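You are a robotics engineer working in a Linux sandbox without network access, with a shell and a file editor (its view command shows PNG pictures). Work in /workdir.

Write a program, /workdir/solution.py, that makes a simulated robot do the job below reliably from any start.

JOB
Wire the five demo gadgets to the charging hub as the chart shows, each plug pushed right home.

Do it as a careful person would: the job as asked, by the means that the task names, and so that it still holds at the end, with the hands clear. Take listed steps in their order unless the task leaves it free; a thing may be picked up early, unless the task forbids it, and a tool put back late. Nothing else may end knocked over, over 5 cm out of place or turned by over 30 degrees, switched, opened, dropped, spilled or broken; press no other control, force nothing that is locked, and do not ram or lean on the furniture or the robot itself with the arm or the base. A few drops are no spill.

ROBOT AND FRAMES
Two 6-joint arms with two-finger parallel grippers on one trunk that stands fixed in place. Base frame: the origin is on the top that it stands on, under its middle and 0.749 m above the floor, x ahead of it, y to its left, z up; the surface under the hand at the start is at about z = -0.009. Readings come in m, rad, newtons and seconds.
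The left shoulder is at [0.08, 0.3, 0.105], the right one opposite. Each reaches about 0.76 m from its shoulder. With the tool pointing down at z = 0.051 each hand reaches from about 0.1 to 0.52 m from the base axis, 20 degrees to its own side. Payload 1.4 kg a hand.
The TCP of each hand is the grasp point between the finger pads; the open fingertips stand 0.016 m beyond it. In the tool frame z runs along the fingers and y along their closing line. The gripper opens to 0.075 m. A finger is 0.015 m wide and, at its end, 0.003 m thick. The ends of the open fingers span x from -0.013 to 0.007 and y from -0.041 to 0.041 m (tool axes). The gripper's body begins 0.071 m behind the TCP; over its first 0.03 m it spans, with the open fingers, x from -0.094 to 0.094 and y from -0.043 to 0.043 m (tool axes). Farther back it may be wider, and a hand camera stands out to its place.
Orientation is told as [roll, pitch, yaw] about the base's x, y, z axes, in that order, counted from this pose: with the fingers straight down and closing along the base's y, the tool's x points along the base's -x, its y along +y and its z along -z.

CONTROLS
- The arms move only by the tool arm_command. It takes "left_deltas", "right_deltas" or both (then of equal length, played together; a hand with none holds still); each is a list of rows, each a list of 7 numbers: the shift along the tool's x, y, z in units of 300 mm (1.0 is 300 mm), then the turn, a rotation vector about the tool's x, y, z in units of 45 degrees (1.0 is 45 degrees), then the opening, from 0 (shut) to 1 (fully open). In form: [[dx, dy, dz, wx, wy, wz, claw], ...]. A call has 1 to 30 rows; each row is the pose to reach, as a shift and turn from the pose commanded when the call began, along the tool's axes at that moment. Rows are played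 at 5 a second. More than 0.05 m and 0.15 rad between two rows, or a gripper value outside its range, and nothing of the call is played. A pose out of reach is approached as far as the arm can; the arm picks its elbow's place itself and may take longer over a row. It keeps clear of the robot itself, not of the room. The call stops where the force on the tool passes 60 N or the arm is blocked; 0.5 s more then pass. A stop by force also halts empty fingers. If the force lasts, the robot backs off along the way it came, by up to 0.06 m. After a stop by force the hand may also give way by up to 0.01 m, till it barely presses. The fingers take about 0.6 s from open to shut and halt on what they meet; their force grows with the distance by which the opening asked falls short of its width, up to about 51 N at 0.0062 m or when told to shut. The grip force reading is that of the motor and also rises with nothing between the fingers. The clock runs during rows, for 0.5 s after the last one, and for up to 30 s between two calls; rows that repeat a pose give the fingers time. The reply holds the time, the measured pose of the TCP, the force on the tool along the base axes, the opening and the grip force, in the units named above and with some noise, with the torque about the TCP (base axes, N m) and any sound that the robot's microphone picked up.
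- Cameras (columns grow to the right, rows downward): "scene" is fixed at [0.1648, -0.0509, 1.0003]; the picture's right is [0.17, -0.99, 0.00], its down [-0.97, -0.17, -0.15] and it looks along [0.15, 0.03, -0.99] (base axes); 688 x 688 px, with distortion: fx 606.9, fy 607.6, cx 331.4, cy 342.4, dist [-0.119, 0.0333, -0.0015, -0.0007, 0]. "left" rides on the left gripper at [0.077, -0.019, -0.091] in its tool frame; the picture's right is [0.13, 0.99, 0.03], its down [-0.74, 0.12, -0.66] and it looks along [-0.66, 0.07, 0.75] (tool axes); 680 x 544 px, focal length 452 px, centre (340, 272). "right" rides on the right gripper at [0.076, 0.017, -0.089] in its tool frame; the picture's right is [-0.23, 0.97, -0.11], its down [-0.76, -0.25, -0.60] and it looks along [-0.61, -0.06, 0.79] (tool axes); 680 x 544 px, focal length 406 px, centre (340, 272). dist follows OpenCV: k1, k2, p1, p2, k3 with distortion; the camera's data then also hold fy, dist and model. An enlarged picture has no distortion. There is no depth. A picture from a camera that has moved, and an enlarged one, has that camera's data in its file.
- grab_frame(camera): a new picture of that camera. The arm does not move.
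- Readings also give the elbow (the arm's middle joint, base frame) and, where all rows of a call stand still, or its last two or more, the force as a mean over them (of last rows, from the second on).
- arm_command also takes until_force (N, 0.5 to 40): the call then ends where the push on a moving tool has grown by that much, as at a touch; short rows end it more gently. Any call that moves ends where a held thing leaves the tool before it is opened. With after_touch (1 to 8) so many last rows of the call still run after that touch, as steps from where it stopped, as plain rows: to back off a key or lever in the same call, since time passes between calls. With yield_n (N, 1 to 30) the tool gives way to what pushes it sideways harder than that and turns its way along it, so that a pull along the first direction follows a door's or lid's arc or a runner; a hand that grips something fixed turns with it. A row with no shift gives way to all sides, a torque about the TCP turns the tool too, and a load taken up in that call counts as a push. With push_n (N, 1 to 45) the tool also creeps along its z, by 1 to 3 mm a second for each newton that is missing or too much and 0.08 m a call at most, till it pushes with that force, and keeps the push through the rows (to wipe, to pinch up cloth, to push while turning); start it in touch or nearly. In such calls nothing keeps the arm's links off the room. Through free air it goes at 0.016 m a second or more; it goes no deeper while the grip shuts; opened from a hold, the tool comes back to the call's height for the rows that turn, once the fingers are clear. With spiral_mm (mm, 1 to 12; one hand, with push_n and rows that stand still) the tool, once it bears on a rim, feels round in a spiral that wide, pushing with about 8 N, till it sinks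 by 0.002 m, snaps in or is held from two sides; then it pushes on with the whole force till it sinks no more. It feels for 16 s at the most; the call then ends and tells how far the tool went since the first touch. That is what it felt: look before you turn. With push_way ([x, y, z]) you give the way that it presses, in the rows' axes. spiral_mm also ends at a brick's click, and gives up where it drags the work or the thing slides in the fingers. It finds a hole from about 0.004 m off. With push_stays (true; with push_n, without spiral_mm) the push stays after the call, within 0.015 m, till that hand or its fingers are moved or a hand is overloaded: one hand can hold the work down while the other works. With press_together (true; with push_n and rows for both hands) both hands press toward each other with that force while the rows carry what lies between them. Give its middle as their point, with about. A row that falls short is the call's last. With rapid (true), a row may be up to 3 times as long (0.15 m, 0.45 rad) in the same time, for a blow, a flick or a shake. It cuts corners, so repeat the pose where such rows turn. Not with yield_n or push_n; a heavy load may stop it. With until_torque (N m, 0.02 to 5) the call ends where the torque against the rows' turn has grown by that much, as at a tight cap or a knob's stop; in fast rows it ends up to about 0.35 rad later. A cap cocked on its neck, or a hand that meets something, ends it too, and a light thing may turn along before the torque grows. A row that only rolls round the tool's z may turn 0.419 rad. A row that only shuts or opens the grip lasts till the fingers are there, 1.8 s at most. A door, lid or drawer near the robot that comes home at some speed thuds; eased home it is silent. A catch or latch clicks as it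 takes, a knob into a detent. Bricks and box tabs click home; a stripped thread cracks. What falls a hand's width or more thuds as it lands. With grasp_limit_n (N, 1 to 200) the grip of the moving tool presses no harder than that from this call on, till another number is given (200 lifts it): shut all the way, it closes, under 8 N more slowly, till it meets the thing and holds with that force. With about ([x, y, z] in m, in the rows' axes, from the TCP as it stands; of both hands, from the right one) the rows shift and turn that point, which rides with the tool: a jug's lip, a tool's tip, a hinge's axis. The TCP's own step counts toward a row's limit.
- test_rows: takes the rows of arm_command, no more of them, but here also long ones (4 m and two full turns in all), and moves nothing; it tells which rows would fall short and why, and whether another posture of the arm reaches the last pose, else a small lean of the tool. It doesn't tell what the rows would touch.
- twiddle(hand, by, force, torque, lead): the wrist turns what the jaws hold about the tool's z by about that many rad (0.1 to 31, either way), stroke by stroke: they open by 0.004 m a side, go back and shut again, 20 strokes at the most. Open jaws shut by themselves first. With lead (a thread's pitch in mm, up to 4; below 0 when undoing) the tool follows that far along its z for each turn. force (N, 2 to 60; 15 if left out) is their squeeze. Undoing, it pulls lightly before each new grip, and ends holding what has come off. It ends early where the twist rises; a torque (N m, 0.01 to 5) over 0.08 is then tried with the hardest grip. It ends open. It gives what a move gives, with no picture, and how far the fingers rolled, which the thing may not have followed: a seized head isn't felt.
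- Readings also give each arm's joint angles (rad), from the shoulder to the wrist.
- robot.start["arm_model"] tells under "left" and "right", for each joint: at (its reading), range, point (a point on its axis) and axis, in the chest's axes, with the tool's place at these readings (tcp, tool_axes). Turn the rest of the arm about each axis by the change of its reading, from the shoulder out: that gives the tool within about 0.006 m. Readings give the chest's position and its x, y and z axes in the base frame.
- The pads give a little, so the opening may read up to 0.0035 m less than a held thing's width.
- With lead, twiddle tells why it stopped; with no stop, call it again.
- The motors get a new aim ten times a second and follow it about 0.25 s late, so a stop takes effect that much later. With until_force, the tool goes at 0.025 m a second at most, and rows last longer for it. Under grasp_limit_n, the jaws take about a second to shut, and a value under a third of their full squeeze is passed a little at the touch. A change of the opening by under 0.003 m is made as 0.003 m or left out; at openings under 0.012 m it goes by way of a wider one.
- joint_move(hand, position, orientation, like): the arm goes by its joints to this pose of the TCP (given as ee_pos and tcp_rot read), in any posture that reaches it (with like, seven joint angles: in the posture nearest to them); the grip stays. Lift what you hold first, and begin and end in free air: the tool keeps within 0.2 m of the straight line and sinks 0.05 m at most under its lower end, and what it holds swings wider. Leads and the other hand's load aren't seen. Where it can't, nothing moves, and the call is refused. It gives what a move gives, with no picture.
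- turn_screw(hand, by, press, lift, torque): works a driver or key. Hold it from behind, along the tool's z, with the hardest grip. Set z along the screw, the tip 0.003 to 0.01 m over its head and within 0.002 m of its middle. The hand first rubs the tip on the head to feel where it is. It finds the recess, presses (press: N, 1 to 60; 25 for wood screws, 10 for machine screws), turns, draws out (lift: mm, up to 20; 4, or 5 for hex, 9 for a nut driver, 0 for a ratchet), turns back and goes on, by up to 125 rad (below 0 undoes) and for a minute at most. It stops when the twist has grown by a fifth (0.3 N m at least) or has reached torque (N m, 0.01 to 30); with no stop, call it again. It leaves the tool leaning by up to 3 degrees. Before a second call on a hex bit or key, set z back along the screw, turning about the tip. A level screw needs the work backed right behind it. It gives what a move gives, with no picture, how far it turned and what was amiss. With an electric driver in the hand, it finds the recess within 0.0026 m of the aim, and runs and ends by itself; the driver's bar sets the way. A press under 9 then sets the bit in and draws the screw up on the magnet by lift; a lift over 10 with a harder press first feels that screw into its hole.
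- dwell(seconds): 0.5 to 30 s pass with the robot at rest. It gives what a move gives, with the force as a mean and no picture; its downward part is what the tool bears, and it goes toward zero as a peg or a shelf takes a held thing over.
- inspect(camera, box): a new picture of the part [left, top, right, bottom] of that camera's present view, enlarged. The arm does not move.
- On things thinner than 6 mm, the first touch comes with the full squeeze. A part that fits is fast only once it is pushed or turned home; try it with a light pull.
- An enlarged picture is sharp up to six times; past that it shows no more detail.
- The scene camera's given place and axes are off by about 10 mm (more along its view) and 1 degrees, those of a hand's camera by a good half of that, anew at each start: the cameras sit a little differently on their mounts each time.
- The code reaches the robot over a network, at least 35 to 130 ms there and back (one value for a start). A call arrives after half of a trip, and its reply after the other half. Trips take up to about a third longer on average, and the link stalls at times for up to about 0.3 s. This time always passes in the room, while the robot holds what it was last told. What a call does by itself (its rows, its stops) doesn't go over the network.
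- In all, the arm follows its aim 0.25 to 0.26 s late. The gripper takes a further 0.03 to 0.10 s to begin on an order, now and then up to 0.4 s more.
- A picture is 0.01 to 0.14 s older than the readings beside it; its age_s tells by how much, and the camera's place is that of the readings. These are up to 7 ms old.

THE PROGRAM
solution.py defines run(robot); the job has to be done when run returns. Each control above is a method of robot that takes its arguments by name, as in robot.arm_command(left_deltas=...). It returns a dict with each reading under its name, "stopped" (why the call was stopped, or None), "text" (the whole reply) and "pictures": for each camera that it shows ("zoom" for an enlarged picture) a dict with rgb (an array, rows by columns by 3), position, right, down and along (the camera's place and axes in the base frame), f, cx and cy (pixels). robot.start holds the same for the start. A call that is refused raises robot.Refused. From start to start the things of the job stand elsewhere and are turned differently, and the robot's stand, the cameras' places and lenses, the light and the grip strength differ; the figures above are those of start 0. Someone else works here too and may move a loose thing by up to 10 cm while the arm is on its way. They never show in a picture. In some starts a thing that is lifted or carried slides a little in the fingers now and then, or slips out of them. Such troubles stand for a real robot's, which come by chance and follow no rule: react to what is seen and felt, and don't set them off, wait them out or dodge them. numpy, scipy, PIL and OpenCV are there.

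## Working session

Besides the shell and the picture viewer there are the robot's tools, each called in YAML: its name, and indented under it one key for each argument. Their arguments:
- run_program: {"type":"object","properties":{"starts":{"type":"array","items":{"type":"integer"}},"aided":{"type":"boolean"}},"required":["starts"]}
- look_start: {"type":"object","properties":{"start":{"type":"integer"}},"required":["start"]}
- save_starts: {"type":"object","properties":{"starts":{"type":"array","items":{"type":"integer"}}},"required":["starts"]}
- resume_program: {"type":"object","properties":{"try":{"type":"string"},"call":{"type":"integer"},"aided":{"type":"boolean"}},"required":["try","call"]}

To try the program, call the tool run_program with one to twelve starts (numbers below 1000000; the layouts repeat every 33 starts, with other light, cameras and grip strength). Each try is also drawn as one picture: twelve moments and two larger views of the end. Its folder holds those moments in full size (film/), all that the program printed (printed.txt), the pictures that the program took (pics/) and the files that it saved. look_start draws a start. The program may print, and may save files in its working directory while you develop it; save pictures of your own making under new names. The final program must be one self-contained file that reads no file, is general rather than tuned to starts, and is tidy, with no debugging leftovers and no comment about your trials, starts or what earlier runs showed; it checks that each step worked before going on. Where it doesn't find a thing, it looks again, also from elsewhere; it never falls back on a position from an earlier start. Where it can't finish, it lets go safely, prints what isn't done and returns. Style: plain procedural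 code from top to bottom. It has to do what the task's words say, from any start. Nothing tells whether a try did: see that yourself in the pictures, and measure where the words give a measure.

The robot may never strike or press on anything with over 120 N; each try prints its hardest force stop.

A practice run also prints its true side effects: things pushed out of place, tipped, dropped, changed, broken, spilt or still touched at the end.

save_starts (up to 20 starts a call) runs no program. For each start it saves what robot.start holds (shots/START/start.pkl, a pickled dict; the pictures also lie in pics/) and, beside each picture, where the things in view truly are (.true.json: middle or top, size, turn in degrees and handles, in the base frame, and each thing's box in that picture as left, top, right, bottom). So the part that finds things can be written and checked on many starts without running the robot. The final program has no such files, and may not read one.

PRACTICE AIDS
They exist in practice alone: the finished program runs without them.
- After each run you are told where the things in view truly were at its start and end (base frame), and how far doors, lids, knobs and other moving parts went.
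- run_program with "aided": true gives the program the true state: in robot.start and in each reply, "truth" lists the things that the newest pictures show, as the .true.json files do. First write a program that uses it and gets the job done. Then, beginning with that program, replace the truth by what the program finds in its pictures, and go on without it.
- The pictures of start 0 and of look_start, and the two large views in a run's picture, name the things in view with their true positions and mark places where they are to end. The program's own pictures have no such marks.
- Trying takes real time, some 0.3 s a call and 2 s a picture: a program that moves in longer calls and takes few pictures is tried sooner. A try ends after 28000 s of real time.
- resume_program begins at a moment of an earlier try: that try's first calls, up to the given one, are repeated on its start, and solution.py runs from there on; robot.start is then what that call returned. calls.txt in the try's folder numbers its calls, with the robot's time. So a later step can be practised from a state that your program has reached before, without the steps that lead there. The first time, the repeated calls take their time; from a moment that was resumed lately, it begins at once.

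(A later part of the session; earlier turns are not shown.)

```bash
cd /workdir && cat src/h_motion.py src/k_act.py src/l_run.py
```

```text
# ---------------------------------------------------------------- moving about

def obstacles(world, arm):
    """Boxes to keep the hand out of, each a pose with its lowest and highest corner."""
    base = UP * world["table"], np.diag([1.0, arm["side"], 1.0])
    boxes = [(base, *box) for box in STAND_BOXES]
    if "rig" in world:
        rig = world["rig"]
        frame, half = (rig["origin"], rig["axes"]), 2.6 * rig["pitch"]
        boxes += [(frame, *box) for box in RIG_BOXES + [([0, -half, -1], [0.06, half, HUB_HEIGHT])]]
        for job in world["jobs"]:
            if job["done"]:
                boxes.append((frame, job["socket"] - [0.04, 0.008, 1], job["socket"] + [0, 0.008, 0.005]))
    return boxes


def clearance(world, arm, poses, gap):
    """For each pose, the least distance between the hand and the obstacles."""
    p, R = map(np.array, zip(*poses))
    eye = arm["camera"]["position"] + arm["camera shift"] - 0.012 * arm["camera"]["along"]
    finger = FINGER_BALLS + [0, gap / 2, 0, 0]
    balls = np.vstack([finger, finger * [1, -1, 1, 1], HAND_BALLS, np.r_[eye, 0.018], np.r_[arm["wrist"], 0.04]])
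    centres = p[:, None] + balls[:, :3] @ R.transpose(0, 2, 1)
    outward = unit((centres[:, -1:] - arm["base"]) * [1, 1, 0])
    motor, forearm = centres[:, -1:] + 0.065 * outward + 0.02 * UP, centres[:, -1:] - 0.08 * outward + 0.08 * UP
    centres, radii = np.hstack([centres, motor, forearm]), np.r_[balls[:, 3], 0.045, 0.04]
    least = np.full(len(p), np.inf)
    for (origin, axes), low, high in obstacles(world, arm):
        local = (centres - origin) @ axes
        beyond = np.maximum(low - local, local - high)
        distance = np.linalg.norm(np.maximum(beyond, 0), axis=2) + np.minimum(beyond.max(2), 0)
        least = np.minimum(least, (distance - radii).min(1))
    return least


def raised(pose):
    return np.maximum(pose[0], [-np.inf, -np.inf, CARRY_HEIGHT]), pose[1]


def travel(world, arm, goal, opening=None):
    """Rise, cross to above the goal by a way that keeps the hand clear, and come down."""
    start, end = raised(arm["aim"]), raised(goal)
    middle = np.array([0.24, 0.1 * arm["side"], 0.0])
    inward = [(p + np.clip(middle - p, -0.06, 0.06) * [1, 1, 0], R) for p, R in (start, end)]
    routes = []
    for stops in ([], inward[:1], inward[1:], inward, [(p + 0.04 * UP, R) for p, R in inward]):
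        points = [start] + stops + [end]
        poses = [pose for a, b in zip(points, points[1:]) for pose in swing(arm, a, b, 0.035)]
        if min(joint_margin(arm, *pose) for pose in poses) > 0 or not stops:
            tight = np.maximum(0.03 - clearance(world, arm, poses, arm["gap"]), 0)
            routes.append((tight.max() + 0.002 * len(stops), poses))
    if min(r[0] for r in routes) > 0.025: print("TIGHT ROUTE", mm([r[0] for r in routes]))  # DEV
    across = min(routes, key=lambda route: route[0])[1]
    return play(arm, line(arm["aim"], start, 0.025) + across + line(end, goal, 0.02), opening)


def park(world, arm):
    """Take the hand out to its own side, clear of the table and of the view from above."""
    goal = np.array([0.17, 0.5 * arm["side"], 0.15]), attitude(0.5 * arm["side"], 0.2)
    for _ in range(3):
        if np.linalg.norm(arm["p"] - goal[0]) > 0.03:
            travel(world, arm, goal)
            if np.linalg.norm(arm["p"] - goal[0]) > 0.015: print("PARK OFF", mm(arm["p"] - goal[0]))  # DEV
            if np.linalg.norm(arm["p"] - goal[0]) > 0.03:
                arm["aim"] = arm["p"], arm["R"]


def place_of(arm, point):
    return arm["p"] + arm["R"] @ point


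def run_up(arm, pose, point, way, stations):
    """Bring a point of the tool in along a line (stations in mm), making up for the arm's lag on the way."""
    p, R = pose
    lag = np.zeros(3)
    move(arm, p + way * stations[0] * MM, R, 0.01)
    log = []  # DEV
    for k, station in enumerate(stations[1:]):
        move(arm, p + way * station * MM + lag, R, 0.004)
        error = p + way * station * MM + R @ point - place_of(arm, point)
        lag += error * (0.7 if k else 1)
        log.append(mm(-error))  # DEV
    print("  run", *log)  # DEV


def feel(arm, point, way, reach):
    """Go on along the way until the point stays behind its aim."""
    start, (p, R) = place_of(arm, point), arm["aim"]
    log = []  # DEV
    for distance in np.arange(1.5 * MM, reach + 0.5 * MM, 1.5 * MM):
        move(arm, p + way * distance, R)
        log.append(mm(place_of(arm, point) - start))  # DEV
        if distance - (place_of(arm, point) - start) @ way > 1.4 * MM:
            break
    print("  feel", *log)  # DEV


def press(arm, pose, point, forces):
    """Wind up the joints' springs so that a point of the tool, held at this pose, pushes with these forces."""
    q = joint_angles(arm, *pose)
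    places = np.array([chain(tool_pose(arm, q + change), (point, np.eye(3)))[0] for change in 1e-5 * np.eye(8, 7)])
    levers = (places[:7] - places[7]) / 1e-5
    poses = [arm["aim"]]
    for force in forces:
        poses += line(poses[-1], tool_pose(arm, q + levers @ force / JOINT_STIFFNESS), 0.02)
    return play(arm, poses[1:])
# ---------------------------------------------------------------- taking, laying down and plugging in

def set_fingers(arm, opening):
    play(arm, [arm["aim"]] * 3, opening)


def lead_mask(world, job, picture):
    return colour_masks(picture["rgb"], [world["hues"][job["lead"]]], 0.13)[0]


def nearly_level(pose):
    """The pose with its slope limited."""
    level = turn(UP * np.arctan2(pose[1][1, 0], pose[1][0, 0]))
    return pose[0], level @ turn(np.clip(turn_vector(level.T @ pose[1]), -8 * DEG, 8 * DEG))


def spot_plug(world, arm, job, expected):
    """Pose of the job's plug under the hovering hand; None if it isn't there."""
    picture = look(arm, expected[0], 1.5)
    mask, size = lead_mask(world, job, picture), plug_size(world, job["kind"])
    spot = thickest_spot(picture, mask, expected[0], 0.045, size[2])
    dump("spot", (picture, world["hues"][job["lead"]], size, expected))  # DEV
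    if spot is None:
        print("  no spot")  # DEV
        return None
    spread = np.r_[0.02, 0.02, 0.01, np.array([10, 6, 15]) * DEG]
    own, other = (fit_plug(picture, mask, plug_size(world, end["kind"]), (spot, expected[1]), expected, spread)
                  for end in (job, other_end(world, job)))
    print("  spot", mm((own[0] - expected[0]) @ expected[1]), dg(turn_vector(expected[1].T @ own[1])), own[2], other[2])  # DEV
    return own[:2] if own[2] > max(0.3, other[2] - 0.1) else None


def held_plug(world, job, picture, held):
    """Pose of the plug in the hand's frame, starting from where it was; None if the fingers don't hold it."""
    hand, size = (picture["p"], picture["R"]), plug_size(world, job["kind"])
    if abs(picture["gap"] + PAD_GIVE - size[1]) > 0.0015:
        print("  gap wrong", mm(picture["gap"]))  # DEV
        return None
    start, spread = chain(hand, held), np.r_[0.005, 0.002, 0.004, np.array([3, 8, 3]) * DEG]
    *pose, agreement = fit_plug(picture, lead_mask(world, job, picture), size, start, start, spread, gripper_mask(picture, 0.001))
    dump("held", (picture, world["hues"][job["lead"]], size, start))  # DEV
    h = chain(inverse(pose), hand); print("  held heel", mm(h[0] + h[1] @ FINGER_HEEL), dg(turn_vector(h[1] @ FINGERS_DOWN)), agreement, "gap", mm(picture["gap"]))  # DEV
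    return chain(inverse(hand), pose) if agreement > 0.3 else None


def grip_error(held, grip):
    """How far the plug sits from where it should in the fingers; up to 1 is good."""
    p, R = inverse(held)
    along, _, up = p + R @ FINGER_HEEL - (grip[0] + grip[1] @ FINGER_HEEL)
    return max(abs(along) / 0.0035, up / 0.0018, np.linalg.norm(turn_vector(R.T @ grip[1])) / (8 * DEG))


def take_plug(world, arm, job, pose, grip, exactly):
    """Close the fingers on the plug's body with their tips on the table. Returns its pose in the hand, or None."""
    for attempt in range(3):
        size = plug_size(world, job["kind"])
        p, R = chain(nearly_level(pose), grip)
        if min(joint_margin(arm, p, R), joint_margin(arm, *raised((p, R)))) < 0.02:
            print("  out of reach")  # DEV
            return None
        move(arm, p + 0.016 * UP, R, 0.012, size[1] + FINGER_PLAY)
        picture = look(arm, pose[0], 2.6)
        spread = np.r_[0.006, 0.006, 0.006, np.array([4, 3, 4]) * DEG]
        before = pose  # DEV
        *pose, agreement = fit_plug(picture, lead_mask(world, job, picture), size, pose, pose, spread, gripper_mask(picture, 0.001))
        print("  refit", mm((pose[0] - before[0]) @ before[1]), dg(turn_vector(before[1].T @ pose[1])), agreement); dump("refit", (picture, world["hues"][job["lead"]], size, before))  # DEV
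        grasp = chain(nearly_level(pose), grip)
        if agreement < 0.3 or joint_margin(arm, *grasp) < 0.02:
            return None
        run_up(arm, grasp, FINGER_HEEL, -UP, (-15, -11, -7, -3))
        feel(arm, FINGER_HEEL, -UP, 0.012)
        set_fingers(arm, 0)
        scale = (arm["gap"] + PAD_GIVE) / PLUG_SIZE[job["kind"]][1]
        if abs(scale - 1) < SCALE_RANGE[job["kind"]]:
            world["scale"][job["kind"]] = scale
            if not exactly:
                return inverse(grip)
            held = held_plug(world, job, look(arm, place_of(arm, FINGER_HEEL), 3.2), inverse(grip))
            if held and grip_error(held, grip) < 1 + 0.3 * attempt:
                return held
            pose = chain((arm["p"], arm["R"]), held) if held else pose
        else: print("  gap", mm(arm["gap"]))  # DEV
        set_fingers(arm, size[1] + FINGER_PLAY)
    return None


def take_cord(world, arm, job, spot, grip):
    """Close the fingers on the job's cord near this spot."""
    picture = look(arm, spot[0], 1.5)
    across = np.arange(-35, 35.1, 0.5)
    area = patch(spot[0], np.arctan2(spot[1][1, 0], spot[1][0, 0]), np.arange(-4, 5), across)
    cover = ndimage.gaussian_filter1d(sample(lead_mask(world, job, picture), project(picture, area)).mean(0), 3)
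    best = np.argmax(cover - 0.005 * np.abs(across))
    print("  cord at", across[best], cover[best])  # DEV
    if cover[best] < 0.3:
        return False
    set_fingers(arm, 0.018)
    run_up(arm, chain((area[4, best], spot[1]), grip), FINGER_HEEL, -UP, (-25, -17, -12))
    feel(arm, FINGER_HEEL, -UP, 0.03)
    set_fingers(arm, 0)
    print("  cord gap", mm(arm["gap"]))  # DEV
    return 0.0005 < arm["gap"] < 0.005


def let_go(arm):
    """Open the fingers a little and draw them back along their length."""
    set_fingers(arm, max(arm["gap"] + 0.01, 0.016))
    move(arm, arm["aim"][0] - 0.03 * arm["aim"][1][:, 2], step=0.01)


def lay_down(world, arm, pose):
    travel(world, arm, (pose[0] + 0.014 * UP, pose[1]))
    feel(arm, FINGER_HEEL, -UP, 0.03)
    let_go(arm)


def plugging_pose(world, arm, job, held, tip_place):
    """The tool's pose that holds the plug square to the sockets with its tip here, and that tip in the tool's frame."""
    size, axes = plug_size(world, job["kind"]), world["rig"]["axes"]
    tip = chain((np.zeros(3), arm["lean"]), chain(held, (np.array([size[0] / 2 + size[4], 0, 0]), np.eye(3))))
    return chain((tip_place, axes), inverse(tip)), tip[0]


def sighting_offset(world, arm, job, held):
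    """Where to hold the plug's tip so that the camera sees the socket over the plug, between the fingers."""
    size = plug_size(world, job["kind"])
    eye = (arm["camera"]["position"] + arm["camera shift"] - held[0]) @ held[1]
    face = size[0] / 2 + size[4] + 0.006
    notch = np.array([0, 0, (size[2] + SOCKET_SIZE[job["kind"]][1]) / 2 + 0.0015])
    stretch = (face - eye[0]) / (size[0] / 2 - np.array([0, 0.01, 0]) - eye[0])
    return world["rig"]["axes"] @ ((eye + (notch - eye) * stretch) * [0, -1, -1])


def push_home(world, arm, job, socket, tip):
    """Feel into the socket and push. True once the plug has snapped in; otherwise the plug is drawn back."""
    inward, left, _ = world["rig"]["axes"].T
    (p, R), start = arm["aim"], place_of(arm, tip)
    metal = plug_size(world, job["kind"])[4]

    def resting():
        return p + inward * ((place_of(arm, tip) - start) @ inward), R

    def where(): return mm((place_of(arm, tip) - socket) @ world["rig"]["axes"])  # DEV
    arm["heard"] = arm["heard"].replace("snap", "")
    feel(arm, tip, inward, metal + 0.004)
    print("  touch", where(), spy(world, arm, job, "touch"))  # DEV
    for sway in (1, 2):
        press(arm, resting(), tip, [2 * inward + sway * k * left for k in (0, 0.5, 1, 0.3, -0.5, -1, -0.3, 0)])
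        print("  sway", where(), spy(world, arm, job, "sway"))  # DEV
    log = []  # DEV
    for force in (4, 7, 10, 13, 16, 20):
        if "snap" not in arm["heard"]:
            press(arm, resting(), tip, [force * inward] * 2)
            log.append((force, *where()))  # DEV
    print("  push", *log, spy(world, arm, job, "push"))  # DEV
    press(arm, resting(), tip, [3 * inward])
    press(arm, resting(), tip, [0 * inward])
    print("  rest", where(), spy(world, arm, job, "rest"))  # DEV
    if "snap" in arm["heard"]:
        return True
    move(arm, p - 0.008 * inward, R, 0.003)
    return False


def plug_in(world, arm, job, held, grip):
    """Bring the held plug to its socket and push it home."""
    rig, kind = world["rig"], job["kind"]
    inward, aside = rig["axes"][:, 0], -np.sign(arm["camera"]["position"][1])
    expected = arm["origin"] + rig["axes"] @ job["socket"]
    for offset in ([-35, 24 * aside, 20], [-35, -26 * aside, 30], [-45, 10 * aside, 40]):
        travel(world, arm, plugging_pose(world, arm, job, held, expected + rig["axes"] @ offset * MM)[0])
        held = held_plug(world, job, take_lean(arm, rig), held)
        if held is None:
            return False
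        picture = look(arm, expected, 3.5)
        socket, score = find_socket(picture, rig, kind, world["scale"][kind], expected, 0.017)
        print("  socket", mm((socket - expected) @ rig["axes"]), round(float(score), 2)); dump("first", (picture, rig, kind, world["scale"][kind], expected))  # DEV
        if score > 0.75:
            break
    else:
        return False
    for trial in SOCKET_TRIALS:
        pose, tip = plugging_pose(world, arm, job, held, socket + sighting_offset(world, arm, job, held))
        run_up(arm, pose, tip, inward, (-18, -14, -11, -8, -6))
        picture = look(arm, socket - 0.008 * UP, 3.2)
        held = held_plug(world, job, picture, held)
        if held is None or grip_error(held, grip) > 2:
            return False
        seen, score = find_socket(picture, rig, kind, world["scale"][kind], socket, 0.006)
        print("  close", mm((seen - socket) @ rig["axes"]), round(float(score), 2)); dump("close", (picture, rig, kind, world["scale"][kind], socket, seen, held))  # DEV
        if score > 0.6:
            socket = seen
        pose, tip = plugging_pose(world, arm, job, held, socket + rig["axes"] @ trial)
        run_up(arm, pose, tip, inward, (-18, -14, -11, -8.5, -6.5, -4.5, -3))
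        if push_home(world, arm, job, socket, tip):
            return True
    return False


def carry_out(world, job, plug, step):
    """Do one planned step, and note where it failed."""
    arm, grip, action = step["arm"], step["grip"], step["action"]
    arm["lean"] = np.eye(3)
    grasp = chain(step["spot"], grip)
    travel(world, arm, hover_pose(grasp), 0.03)
    if action == "tug":
        held = take_cord(world, arm, job, step["spot"], grip)
    else:
        pose = spot_plug(world, arm, job, plug["pose"])
        if pose is None:
            job["misses"].append((plug["centre"], "not there"))
        held = pose and take_plug(world, arm, job, pose, grip, action == "plug in")
    if not held:
        job["misses"].append((plug["centre"], (action, arm["name"])))
        let_go(arm)
    elif action != "plug in":
        lay_down(world, arm, step["lay"])
    elif plug_in(world, arm, job, held, grip):
        job["done"] = True
        let_go(arm)
    else:
        job["misses"].append((plug["centre"], (action, arm["name"])))
        places = (chain(place, grip) for place in laying_places(world, job, plug))
        lay_down(world, arm, next((pose for pose in places if strain(world, arm, pose, 0.025) < 0.5), grasp))
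# ---------------------------------------------------------------- the job

def wire_up(world):
    """Plug in the hub ends and then the gadget ends, looking at the table anew before each step."""
    while True:
        look_from_above(world)
        pending = [job for job in world["jobs"] if not job["done"] and job["turns"] < MOST_TURNS]
        pending = [job for job in pending if job["kind"] == "large"] or pending
        if not pending:
            return
        if not any(plug_of(world, job) for job in pending):
            print("LOOK WITH HANDS")  # DEV
            look_with_hands(world)
        plugs = [(job, plug_of(world, job)) for job in pending]
        job, plug = min(plugs, key=lambda pair: awkwardness(world, *pair) if pair[1] else np.inf)
        job["turns"] += 1
        step = plug and plan_step(world, job, plug)
        report(world, job, plug, step, plugs)  # DEV
        if step:
            carry_out(world, job, plug, step)
        print("RESULT", job["name"], job["done"])  # DEV


def run(robot):
    world = {"robot": robot, "arms": [make_arm(robot, name) for name in ("left", "right")],
             "view": robot.start["pictures"]["scene"], "table": 0.0, "scale": dict.fromkeys(PLUG_SIZE, 1.0),
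             "gadgets": {}, "jobs": []}
    missing = take_stock(world)
    if missing:
        print(f"Nothing is wired: could not find {missing}.")
    else:
        wire_up(world)
    for arm in world["arms"]:
        park(world, arm)
    for job in world["jobs"]:
        if not job["done"]:
            print(f"Not plugged in: {job['name']}.")
```

```bash
cd /workdir && cat src/i_survey.py src/j_plan.py
```

```text
# ---------------------------------------------------------------- taking stock

def calibrate_hand(world, arm):
    """Find where the fingertips really are in the hand camera's view."""
    pictures = []
    for x, y in ((0.19, 0.14), (0.19, 0.08), (0.22, 0.18), (0.16, 0.12)):
        travel(world, arm, (np.array([x, y * arm["side"], 0.11]), attitude(-90 * DEG * arm["side"], 5 * DEG)), 0.04)
        pictures.append(look(arm, place_of(arm, FINGER_HEEL), 1.8))
        dump("fingers", pictures[-1])  # DEV
        shift = fingertip_offset(pictures[-2:], arm["gap"]) if len(pictures) > 1 else None
        if shift is not None:
            arm["camera shift"] = shift
            return True
    return False


def take_lean(arm, rig):
    """Correct the hand's attitude by the rig's edges, and return the picture of them."""
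    arm["lean"] = np.eye(3)
    picture = look(arm)
    rotation = lean_of_hand(picture, rig)
    arm["lean"] = picture["R"].T @ rotation @ picture["R"]
    print("  lean", dg(turn_vector(rotation)))  # DEV
    return moved(picture, (picture["p"] - rotation @ picture["p"], rotation))


def face_rig(world, arm, place, tilt):
    """Go to about this place in the rig's frame, looking into the sockets."""
    rig = world["rig"]
    for aside in np.arange(0, 0.2, 0.01) * arm["side"]:
        pose = chain((rig["origin"], rig["axes"]), (np.add(place, [0, aside, 0]), attitude(-aside / 0.25, tilt)))
        if joint_margin(arm, *pose) > 0.15:
            break
    travel(world, arm, pose, 0.04)


def inspect_gadget(arm, rig, expected):
    """Place and kind of the socket near the expected place, and the name under it; None if there is none."""
    picture = look(arm, expected - 0.012 * UP, 2.8)
    found = {kind: find_socket(picture, rig, kind, 1, expected, 0.016) for kind in ("small", "round")}
    kind = max(found, key=lambda kind: found[kind][1])
    sight, inward = found[kind][0] - picture["position"], rig["axes"][:, 0]
    socket = picture["position"] + sight * ((expected - picture["position"]) @ inward) / (sight @ inward)
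    name = read_label(picture, rig, socket)
    print("  gadget", kind, [round(float(found[k][1]), 2) for k in found], mm((found[kind][0] - expected) @ inward), mm((socket - expected) @ rig["axes"])[1:], name is not None)  # DEV
    dump("gadget", (picture, rig, expected))  # DEV
    return None if found[kind][1] < 0.65 or name is None else {"socket": socket, "kind": kind, "name": name}


def survey(world, arm, attempt):
    """Find the hub as this arm reckons places, and the three gadgets on its side."""
    rig, side = world["rig"], int(arm["side"])
    face_rig(world, arm, [-0.085 + 0.01 * attempt, (0.04 + 0.02 * attempt) * side, 0.105], 33 * DEG)
    port, score = find_ports(take_lean(arm, rig), rig)
    print("ports", arm["name"], mm((port - UP * PORT_HEIGHT - rig["origin"]) @ rig["axes"]), round(score, 2))  # DEV
    if score < 0.5:
        return False
    face_rig(world, arm, [-0.07, (GADGET_SOCKET[1] - 0.015 * attempt) * side, 0.125], 48 * DEG)
    take_lean(arm, rig)
    for miscount in (0, 1, -1):
        origin = port + rig["axes"] @ [0, miscount * rig["pitch"], -PORT_HEIGHT]
        for k in (side, 2 * side, 0):
            gadget = inspect_gadget(arm, rig, origin + rig["axes"] @ (GADGET_SOCKET * [1, k, 1]))
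            if gadget is None:
                break
            world["gadgets"][k] = dict(gadget, socket=(gadget["socket"] - origin) @ rig["axes"])
        else:
            arm["origin"] = origin
            return True
    return False


def find_chart(world):
    """Read the chart from above or, where that view cuts it off, with a hand's camera."""
    rig, view = world["rig"], world["view"]
    middle = rig["origin"] + rig["axes"] @ CHART
    for zoom in (1.4, 1.05):
        chart = read_chart(enlarge(world["robot"], "scene", view, project(view, middle), zoom), rig)
        if world.get("nochart"): print("scene chart", chart is not None); chart = None  # DEV
        if chart:
            return chart
    for aside, tilt in ((0, 60), (-0.06, 55), (0.03, 65)):
        for arm in world["arms"]:
            p = np.array([0.25, 0.16 * arm["side"], 0.3])
            heading = np.arctan2(middle[1] + aside - p[1], middle[0] - p[0])
            travel(world, arm, (p, attitude(heading, tilt * DEG)), FULL_OPENING)
            chart = read_chart(look(arm), rig)
            print("chart by hand", arm["name"], chart is not None)  # DEV
            park(world, arm)
            if chart:
                return chart
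    return None


def list_jobs(world, names):
    """One job for each plug: its lead, the kind of plug and its socket in the rig's frame."""
    gadgets = list(world["gadgets"].values())
    likeness = names @ np.array([gadget["name"] for gadget in gadgets]).T
    rows, chosen = optimize.linear_sum_assignment(-likeness)
    print("names", np.round(world["hues"]), [list(world["gadgets"])[k] for k in chosen], np.round(likeness[rows, chosen], 2), round(np.sort(likeness.ravel())[-6], 2))  # DEV
    if np.sort(likeness[rows, chosen])[1] < 0.5:
        return []
    jobs = []
    for row, k in zip(rows, chosen):
        port = np.array([0, (2 - row) * world["rig"]["pitch"], PORT_HEIGHT])
        for end, kind, socket in (("hub", "large", port), ("gadget", gadgets[k]["kind"], gadgets[k]["socket"])):
            jobs.append({"name": f"the {end} end of lead {row + 1}", "lead": row, "kind": kind,
                         "socket": socket, "done": False, "turns": 0, "misses": []})
    return jobs


def take_stock(world):
    """Find the hub, the gadgets and what the chart asks for. Returns what could not be found, if anything."""
    for arm in world["arms"]:
        move(arm, np.array([0.25, arm["p"][1], 0.17]), attitude(0, 15 * DEG))
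        park(world, arm)
    for pixel_size in (0.7 * MM, 0.5 * MM):
        tiles = take_tiles(world["robot"], "scene", world["view"], TABLE_MAP[60:480:10, 150:-150:10], pixel_size)
        rig = find_hub(tiles)
        if rig:
            break
    else:
        return "the hub"
    world["rig"] = rig
    print("rig", mm(rig["origin"]), dg(rig["heading"]), mm(rig["pitch"], 2))  # DEV
    world["scale"]["large"] = rig["pitch"] / PORT_PITCH
    for arm in world["arms"]:
        if not calibrate_hand(world, arm):
            return f"the {arm['name']} hand's fingertips"
        if not any(survey(world, arm, attempt) for attempt in range(4)):
            return "the sockets"
        park(world, arm)
    chart = find_chart(world)
    if chart is None:
        return "the chart"
    print("chart hues", np.round(chart[0]))  # DEV
    world["hues"] = lead_hues(tiles, rig, chart[0])
    world["shift"] = np.mean([arm["origin"] for arm in world["arms"]], 0) - rig["origin"]
    rig["origin"] = rig["origin"] + world["shift"]
    world["table"] = rig["origin"][2]
    world["jobs"] = list_jobs(world, chart[1])
    return None if world["jobs"] else "the chart's gadgets"
# ---------------------------------------------------------------- choosing the next step

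def plug_size(world, kind):
    return PLUG_SIZE[kind] * world["scale"][kind]


def socket_place(world, job):
    return world["rig"]["origin"] + world["rig"]["axes"] @ job["socket"]


def other_end(world, job):
    return next(other for other in world["jobs"] if other["lead"] == job["lead"] and other is not job)


def note_plugs(world, layers, eye):
    """Add the plugs in these table maps to those known of each lead."""
    for plugs, own in zip(world["plugs"], layers):
        for plug in find_plugs(own, np.clip(layers.sum(0) - own, 0, 1), eye)[:3]:
            plug["pose"] = np.r_[plug["centre"][:2], world["table"] + 0.004], turn(UP * plug["heading"])
            plugs.append(plug)


def look_from_above(world):
    """Find the leads and their plugs as they lie now."""
    for arm in world["arms"]:
        park(world, arm)
    rig, shift = world["rig"], world["shift"] * [1, 1, 0]
    area = TABLE_MAP[::10, 30:-30:10]
    area = area[(area - rig["origin"]) @ rig["axes"][:, 0] < 0.08]
    tiles = [moved(tile, (shift, np.eye(3))) for tile in take_tiles(world["robot"], "scene", world["view"], area - shift, 0.8 * MM)]
    world["tiles"], world["layers"] = tiles, lead_layers(tiles, rig, world["hues"])
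    world["plugs"] = [[] for _ in world["hues"]]
    note_plugs(world, world["layers"], tiles[0]["position"])
    dump("table", {k: v for k, v in world.items() if k not in ("robot", "arms", "view", "layers")})  # DEV


def look_with_hands(world):
    """Search the table with the hands' cameras, for plugs that can't be seen from above."""
    for arm in world["arms"]:
        for x, y, heading in ((0.3, 0.33, 0), (0.3, 0.1, 50), (0.14, 0.08, 80), (0.25, -0.02, 70)):
            pose = np.array([x, y * arm["side"], 0.15]), attitude(-heading * DEG * arm["side"], 5 * DEG)
            if joint_margin(arm, *pose) > 0.05 and clearance(world, arm, [pose], FULL_OPENING)[0] > 0.02:
                travel(world, arm, pose, FULL_OPENING)
                picture = look(arm)
                note_plugs(world, lead_layers([picture], world["rig"], world["hues"]), picture["position"])
        park(world, arm)


def failures(job, plug, way):
    """How often this plug, lying here, has failed in this way."""
    return sum(tried == way and np.linalg.norm(place - plug["centre"]) < 0.025 for place, tried in job["misses"])


def plug_of(world, job):
    """The plug on the table that belongs to the job, or None."""
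    def doubt(end, plug):
        if plug is None:
            return 2.5
        if end["done"]:
            return np.linalg.norm((plug["centre"] - socket_place(world, end))[:2]) / 0.02 - 1
        misfit = abs(plug["width"] - plug_size(world, end["kind"])[1]) / 0.003
        return min(misfit, 1) + 2 * (1.75 - plug["score"]) + 0.9 * failures(end, plug, "not there")

    plugs, other = world["plugs"][job["lead"]] + [None], other_end(world, job)
    pairs = [(a, b) for a in plugs for b in plugs if not a or not b or np.linalg.norm(a["centre"] - b["centre"]) > 0.014]
    return min(pairs, key=lambda pair: doubt(job, pair[0]) + doubt(other, pair[1]))[0]


def clutter(world, job, pose, length=16, width=12):
    """Share of the table round a place that other leads cover."""
    area = patch(pose[0], np.arctan2(pose[1][1, 0], pose[1][0, 0]), np.arange(-length, length + 1, 2), np.arange(-width, width + 1, 2))
    return sum(read_map(layer, area).mean() for lead, layer in enumerate(world["layers"]) if lead != job["lead"])


def awkwardness(world, job, plug):
    """Low for a plug that lies free, on a lead that lies on top of the others or across the hub."""
    rig, own = world["rig"], world["layers"][job["lead"]]
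    joined = cv2.morphologyEx(own, cv2.MORPH_CLOSE, cv2.getStructuringElement(cv2.MORPH_ELLIPSE, (11, 11)))
    buried = np.sum((joined > 0.5) & (world["layers"].sum(0) - own > 0.5))
    on_hub = read_map(own, patch(rig["origin"], rig["heading"], np.arange(12, 50), np.arange(-100, 100))).sum() > 100
    return job["turns"] + min(buried / 60, 1) + 8 * clutter(world, job, plug["pose"]) - on_hub


def grip_pose(tilt, reverse=False):
    """The hand's pose on a plug, in the plug's frame."""
    R = attitude(np.pi * reverse, tilt)
    return HEEL_ON_PLUG * [1 - 2 * reverse, 1, 1] - R @ FINGER_HEEL, R


def hover_pose(pose):
    """From here the hand's camera sees what the hand is about to take."""
    return pose[0] + 0.045 * UP, pose[1] @ turn([0, 10 * DEG, 0])


def strain(world, arm, pose, gap):
    """How near a grasp comes to the joints' limits and to obstacles; infinite if it can't be made."""
    poses = [pose, hover_pose(pose), raised(pose)]
    margin = min(joint_margin(arm, *each) for each in poses)
    if margin < 0.1:
        return np.inf
    room = np.min(clearance(world, arm, poses, gap) - [0.002, 0.008, 0.015])
    return np.inf if room < 0 else 3 * max(0.35 - margin, 0) + 80 * max(0.012 - room, 0)


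def plugging_grips(world, job):
    """The arms and grips that can bring the job's plug to its socket, each with a cost."""
    rig, grips = world["rig"], []
    for arm in world["arms"]:
        for tilt, cost in PLUGGING_TILTS[job["kind"] == "large"]:
            grip = grip_pose(tilt * DEG)
            poses = [chain((socket_place(world, job) + rig["axes"] @ offset, rig["axes"]), grip)
                     for offset in ([0.02, 0, 0.02], [-0.06, -0.03 * arm["side"], 0.02])]
            margin = min(joint_margin(arm, *pose) for pose in poses + [raised(poses[1])])
            grips.append((margin, cost + 3 * max(0.45 - margin, 0), arm, grip))
    least = min(0.2, max(grip[0] for grip in grips))
    return [grip[1:] for grip in grips if grip[0] >= least]


def laying_places(world, job, plug):
    """Poses in which the plug could be laid down for a better grip, the most promising first."""
    rig, other = world["rig"], other_end(world, job)
    anchor = socket_place(world, other) - 0.05 * rig["axes"][:, 0]
    places = []
    for u in np.arange(-0.07, -0.2, -0.025):
        for v in np.arange(-0.25, 0.26, 0.025):
            for heading in np.arange(-120, 121, 20) * DEG:
                pose = chain((rig["origin"], rig["axes"]), (np.array([u, v, 0.004]), turn(UP * heading)))
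                if not other["done"] or np.linalg.norm(pose[0] - 0.035 * pose[1][:, 0] - anchor) < CORD_REACH:
                    way = np.linalg.norm(pose[0] - socket_place(world, job)) + 0.5 * np.linalg.norm(pose[0] - plug["centre"])
                    places.append((10 * clutter(world, job, pose, 24, 20) + 0.3 * abs(heading) + 4 * way, pose))
    return [pose for _, pose in sorted(places, key=lambda place: place[0])]


def plan_step(world, job, plug):
    """The best way to take the plug: straight to its socket, or to a better place by its body or its cord."""
    gap = plug_size(world, job["kind"])[1] + FINGER_PLAY
    direct = plugging_grips(world, job)
    crowded = 15 * clutter(world, job, plug["pose"], 14, 9)
    ways = [(cost + crowded, "plug in", arm, plug["pose"], grip) for cost, arm, grip in direct]
    for arm in world["arms"]:
        for tilt, reverse in ((0, False), (0, True), (20, False), (20, True), (38, False), (38, True)):
            grip = grip_pose(tilt * DEG, reverse)
            ways.append((1 + 0.2 * reverse + 0.005 * tilt + crowded, "shift", arm, plug["pose"], grip))
            for k in range(3, len(plug["cord"]) - 2, 3):
                ahead = plug["cord"][k - 2] - plug["cord"][k + 2]
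                spot = np.r_[plug["cord"][k][:2], plug["pose"][0][2]], turn(UP * np.arctan2(ahead[1], ahead[0]))
                if read_map(world["layers"][job["lead"]], plug["cord"][k - 1:k + 2]).mean() > 0.4:
                    ways.append((2 + 0.03 * k + 0.01 * tilt + 15 * clutter(world, job, spot, 10, 9), "tug", arm, spot, grip))
    steps = []
    for cost, action, arm, spot, grip in ways:
        cost += strain(world, arm, chain(spot, grip), gap) + 0.8 * failures(job, plug, (action, arm["name"]))
        if cost < np.inf:
            steps.append({"cost": cost, "action": action, "arm": arm, "spot": spot, "grip": grip})
    steps.sort(key=lambda step: step["cost"])
    if steps and steps[0]["action"] == "plug in":
        return steps[0]
    places = laying_places(world, job, plug)
    handy = [place for place in places[:400]
             if any(all(cost + strain(world, arm, chain((place[0], place[1] @ turn(UP * off)), grip), gap) < 0.8 + direct_least(direct)
                        for off in (-0.3, 0.3)) for cost, arm, grip in direct)]
    for step in steps[:30]:
        if step["action"] != "plug in":
            hold = chain(inverse(plug["pose"]), chain(step["spot"], step["grip"]))
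            if step["action"] == "tug":
                back = min(np.linalg.norm(step["spot"][0] - plug["pose"][0]), 0.1)
                hold = chain((np.array([-back, 0, 0]), np.eye(3)), step["grip"])
            choices = [(0.004 * k, place) for k, place in enumerate(handy)] + [(1.5 + 0.001 * k, place) for k, place in enumerate(places[::3])]
            extra, step["lay"] = next(((extra, chain(place, hold)) for extra, place in choices
                                       if strain(world, step["arm"], chain(place, hold), gap) < 0.7), (np.inf, None))
            step["cost"] += extra
    best = min(steps[:30], key=lambda step: step["cost"], default=None)
    return best if best and best["cost"] < np.inf else None


def direct_least(direct):
    return min(cost for cost, _, _ in direct)
```

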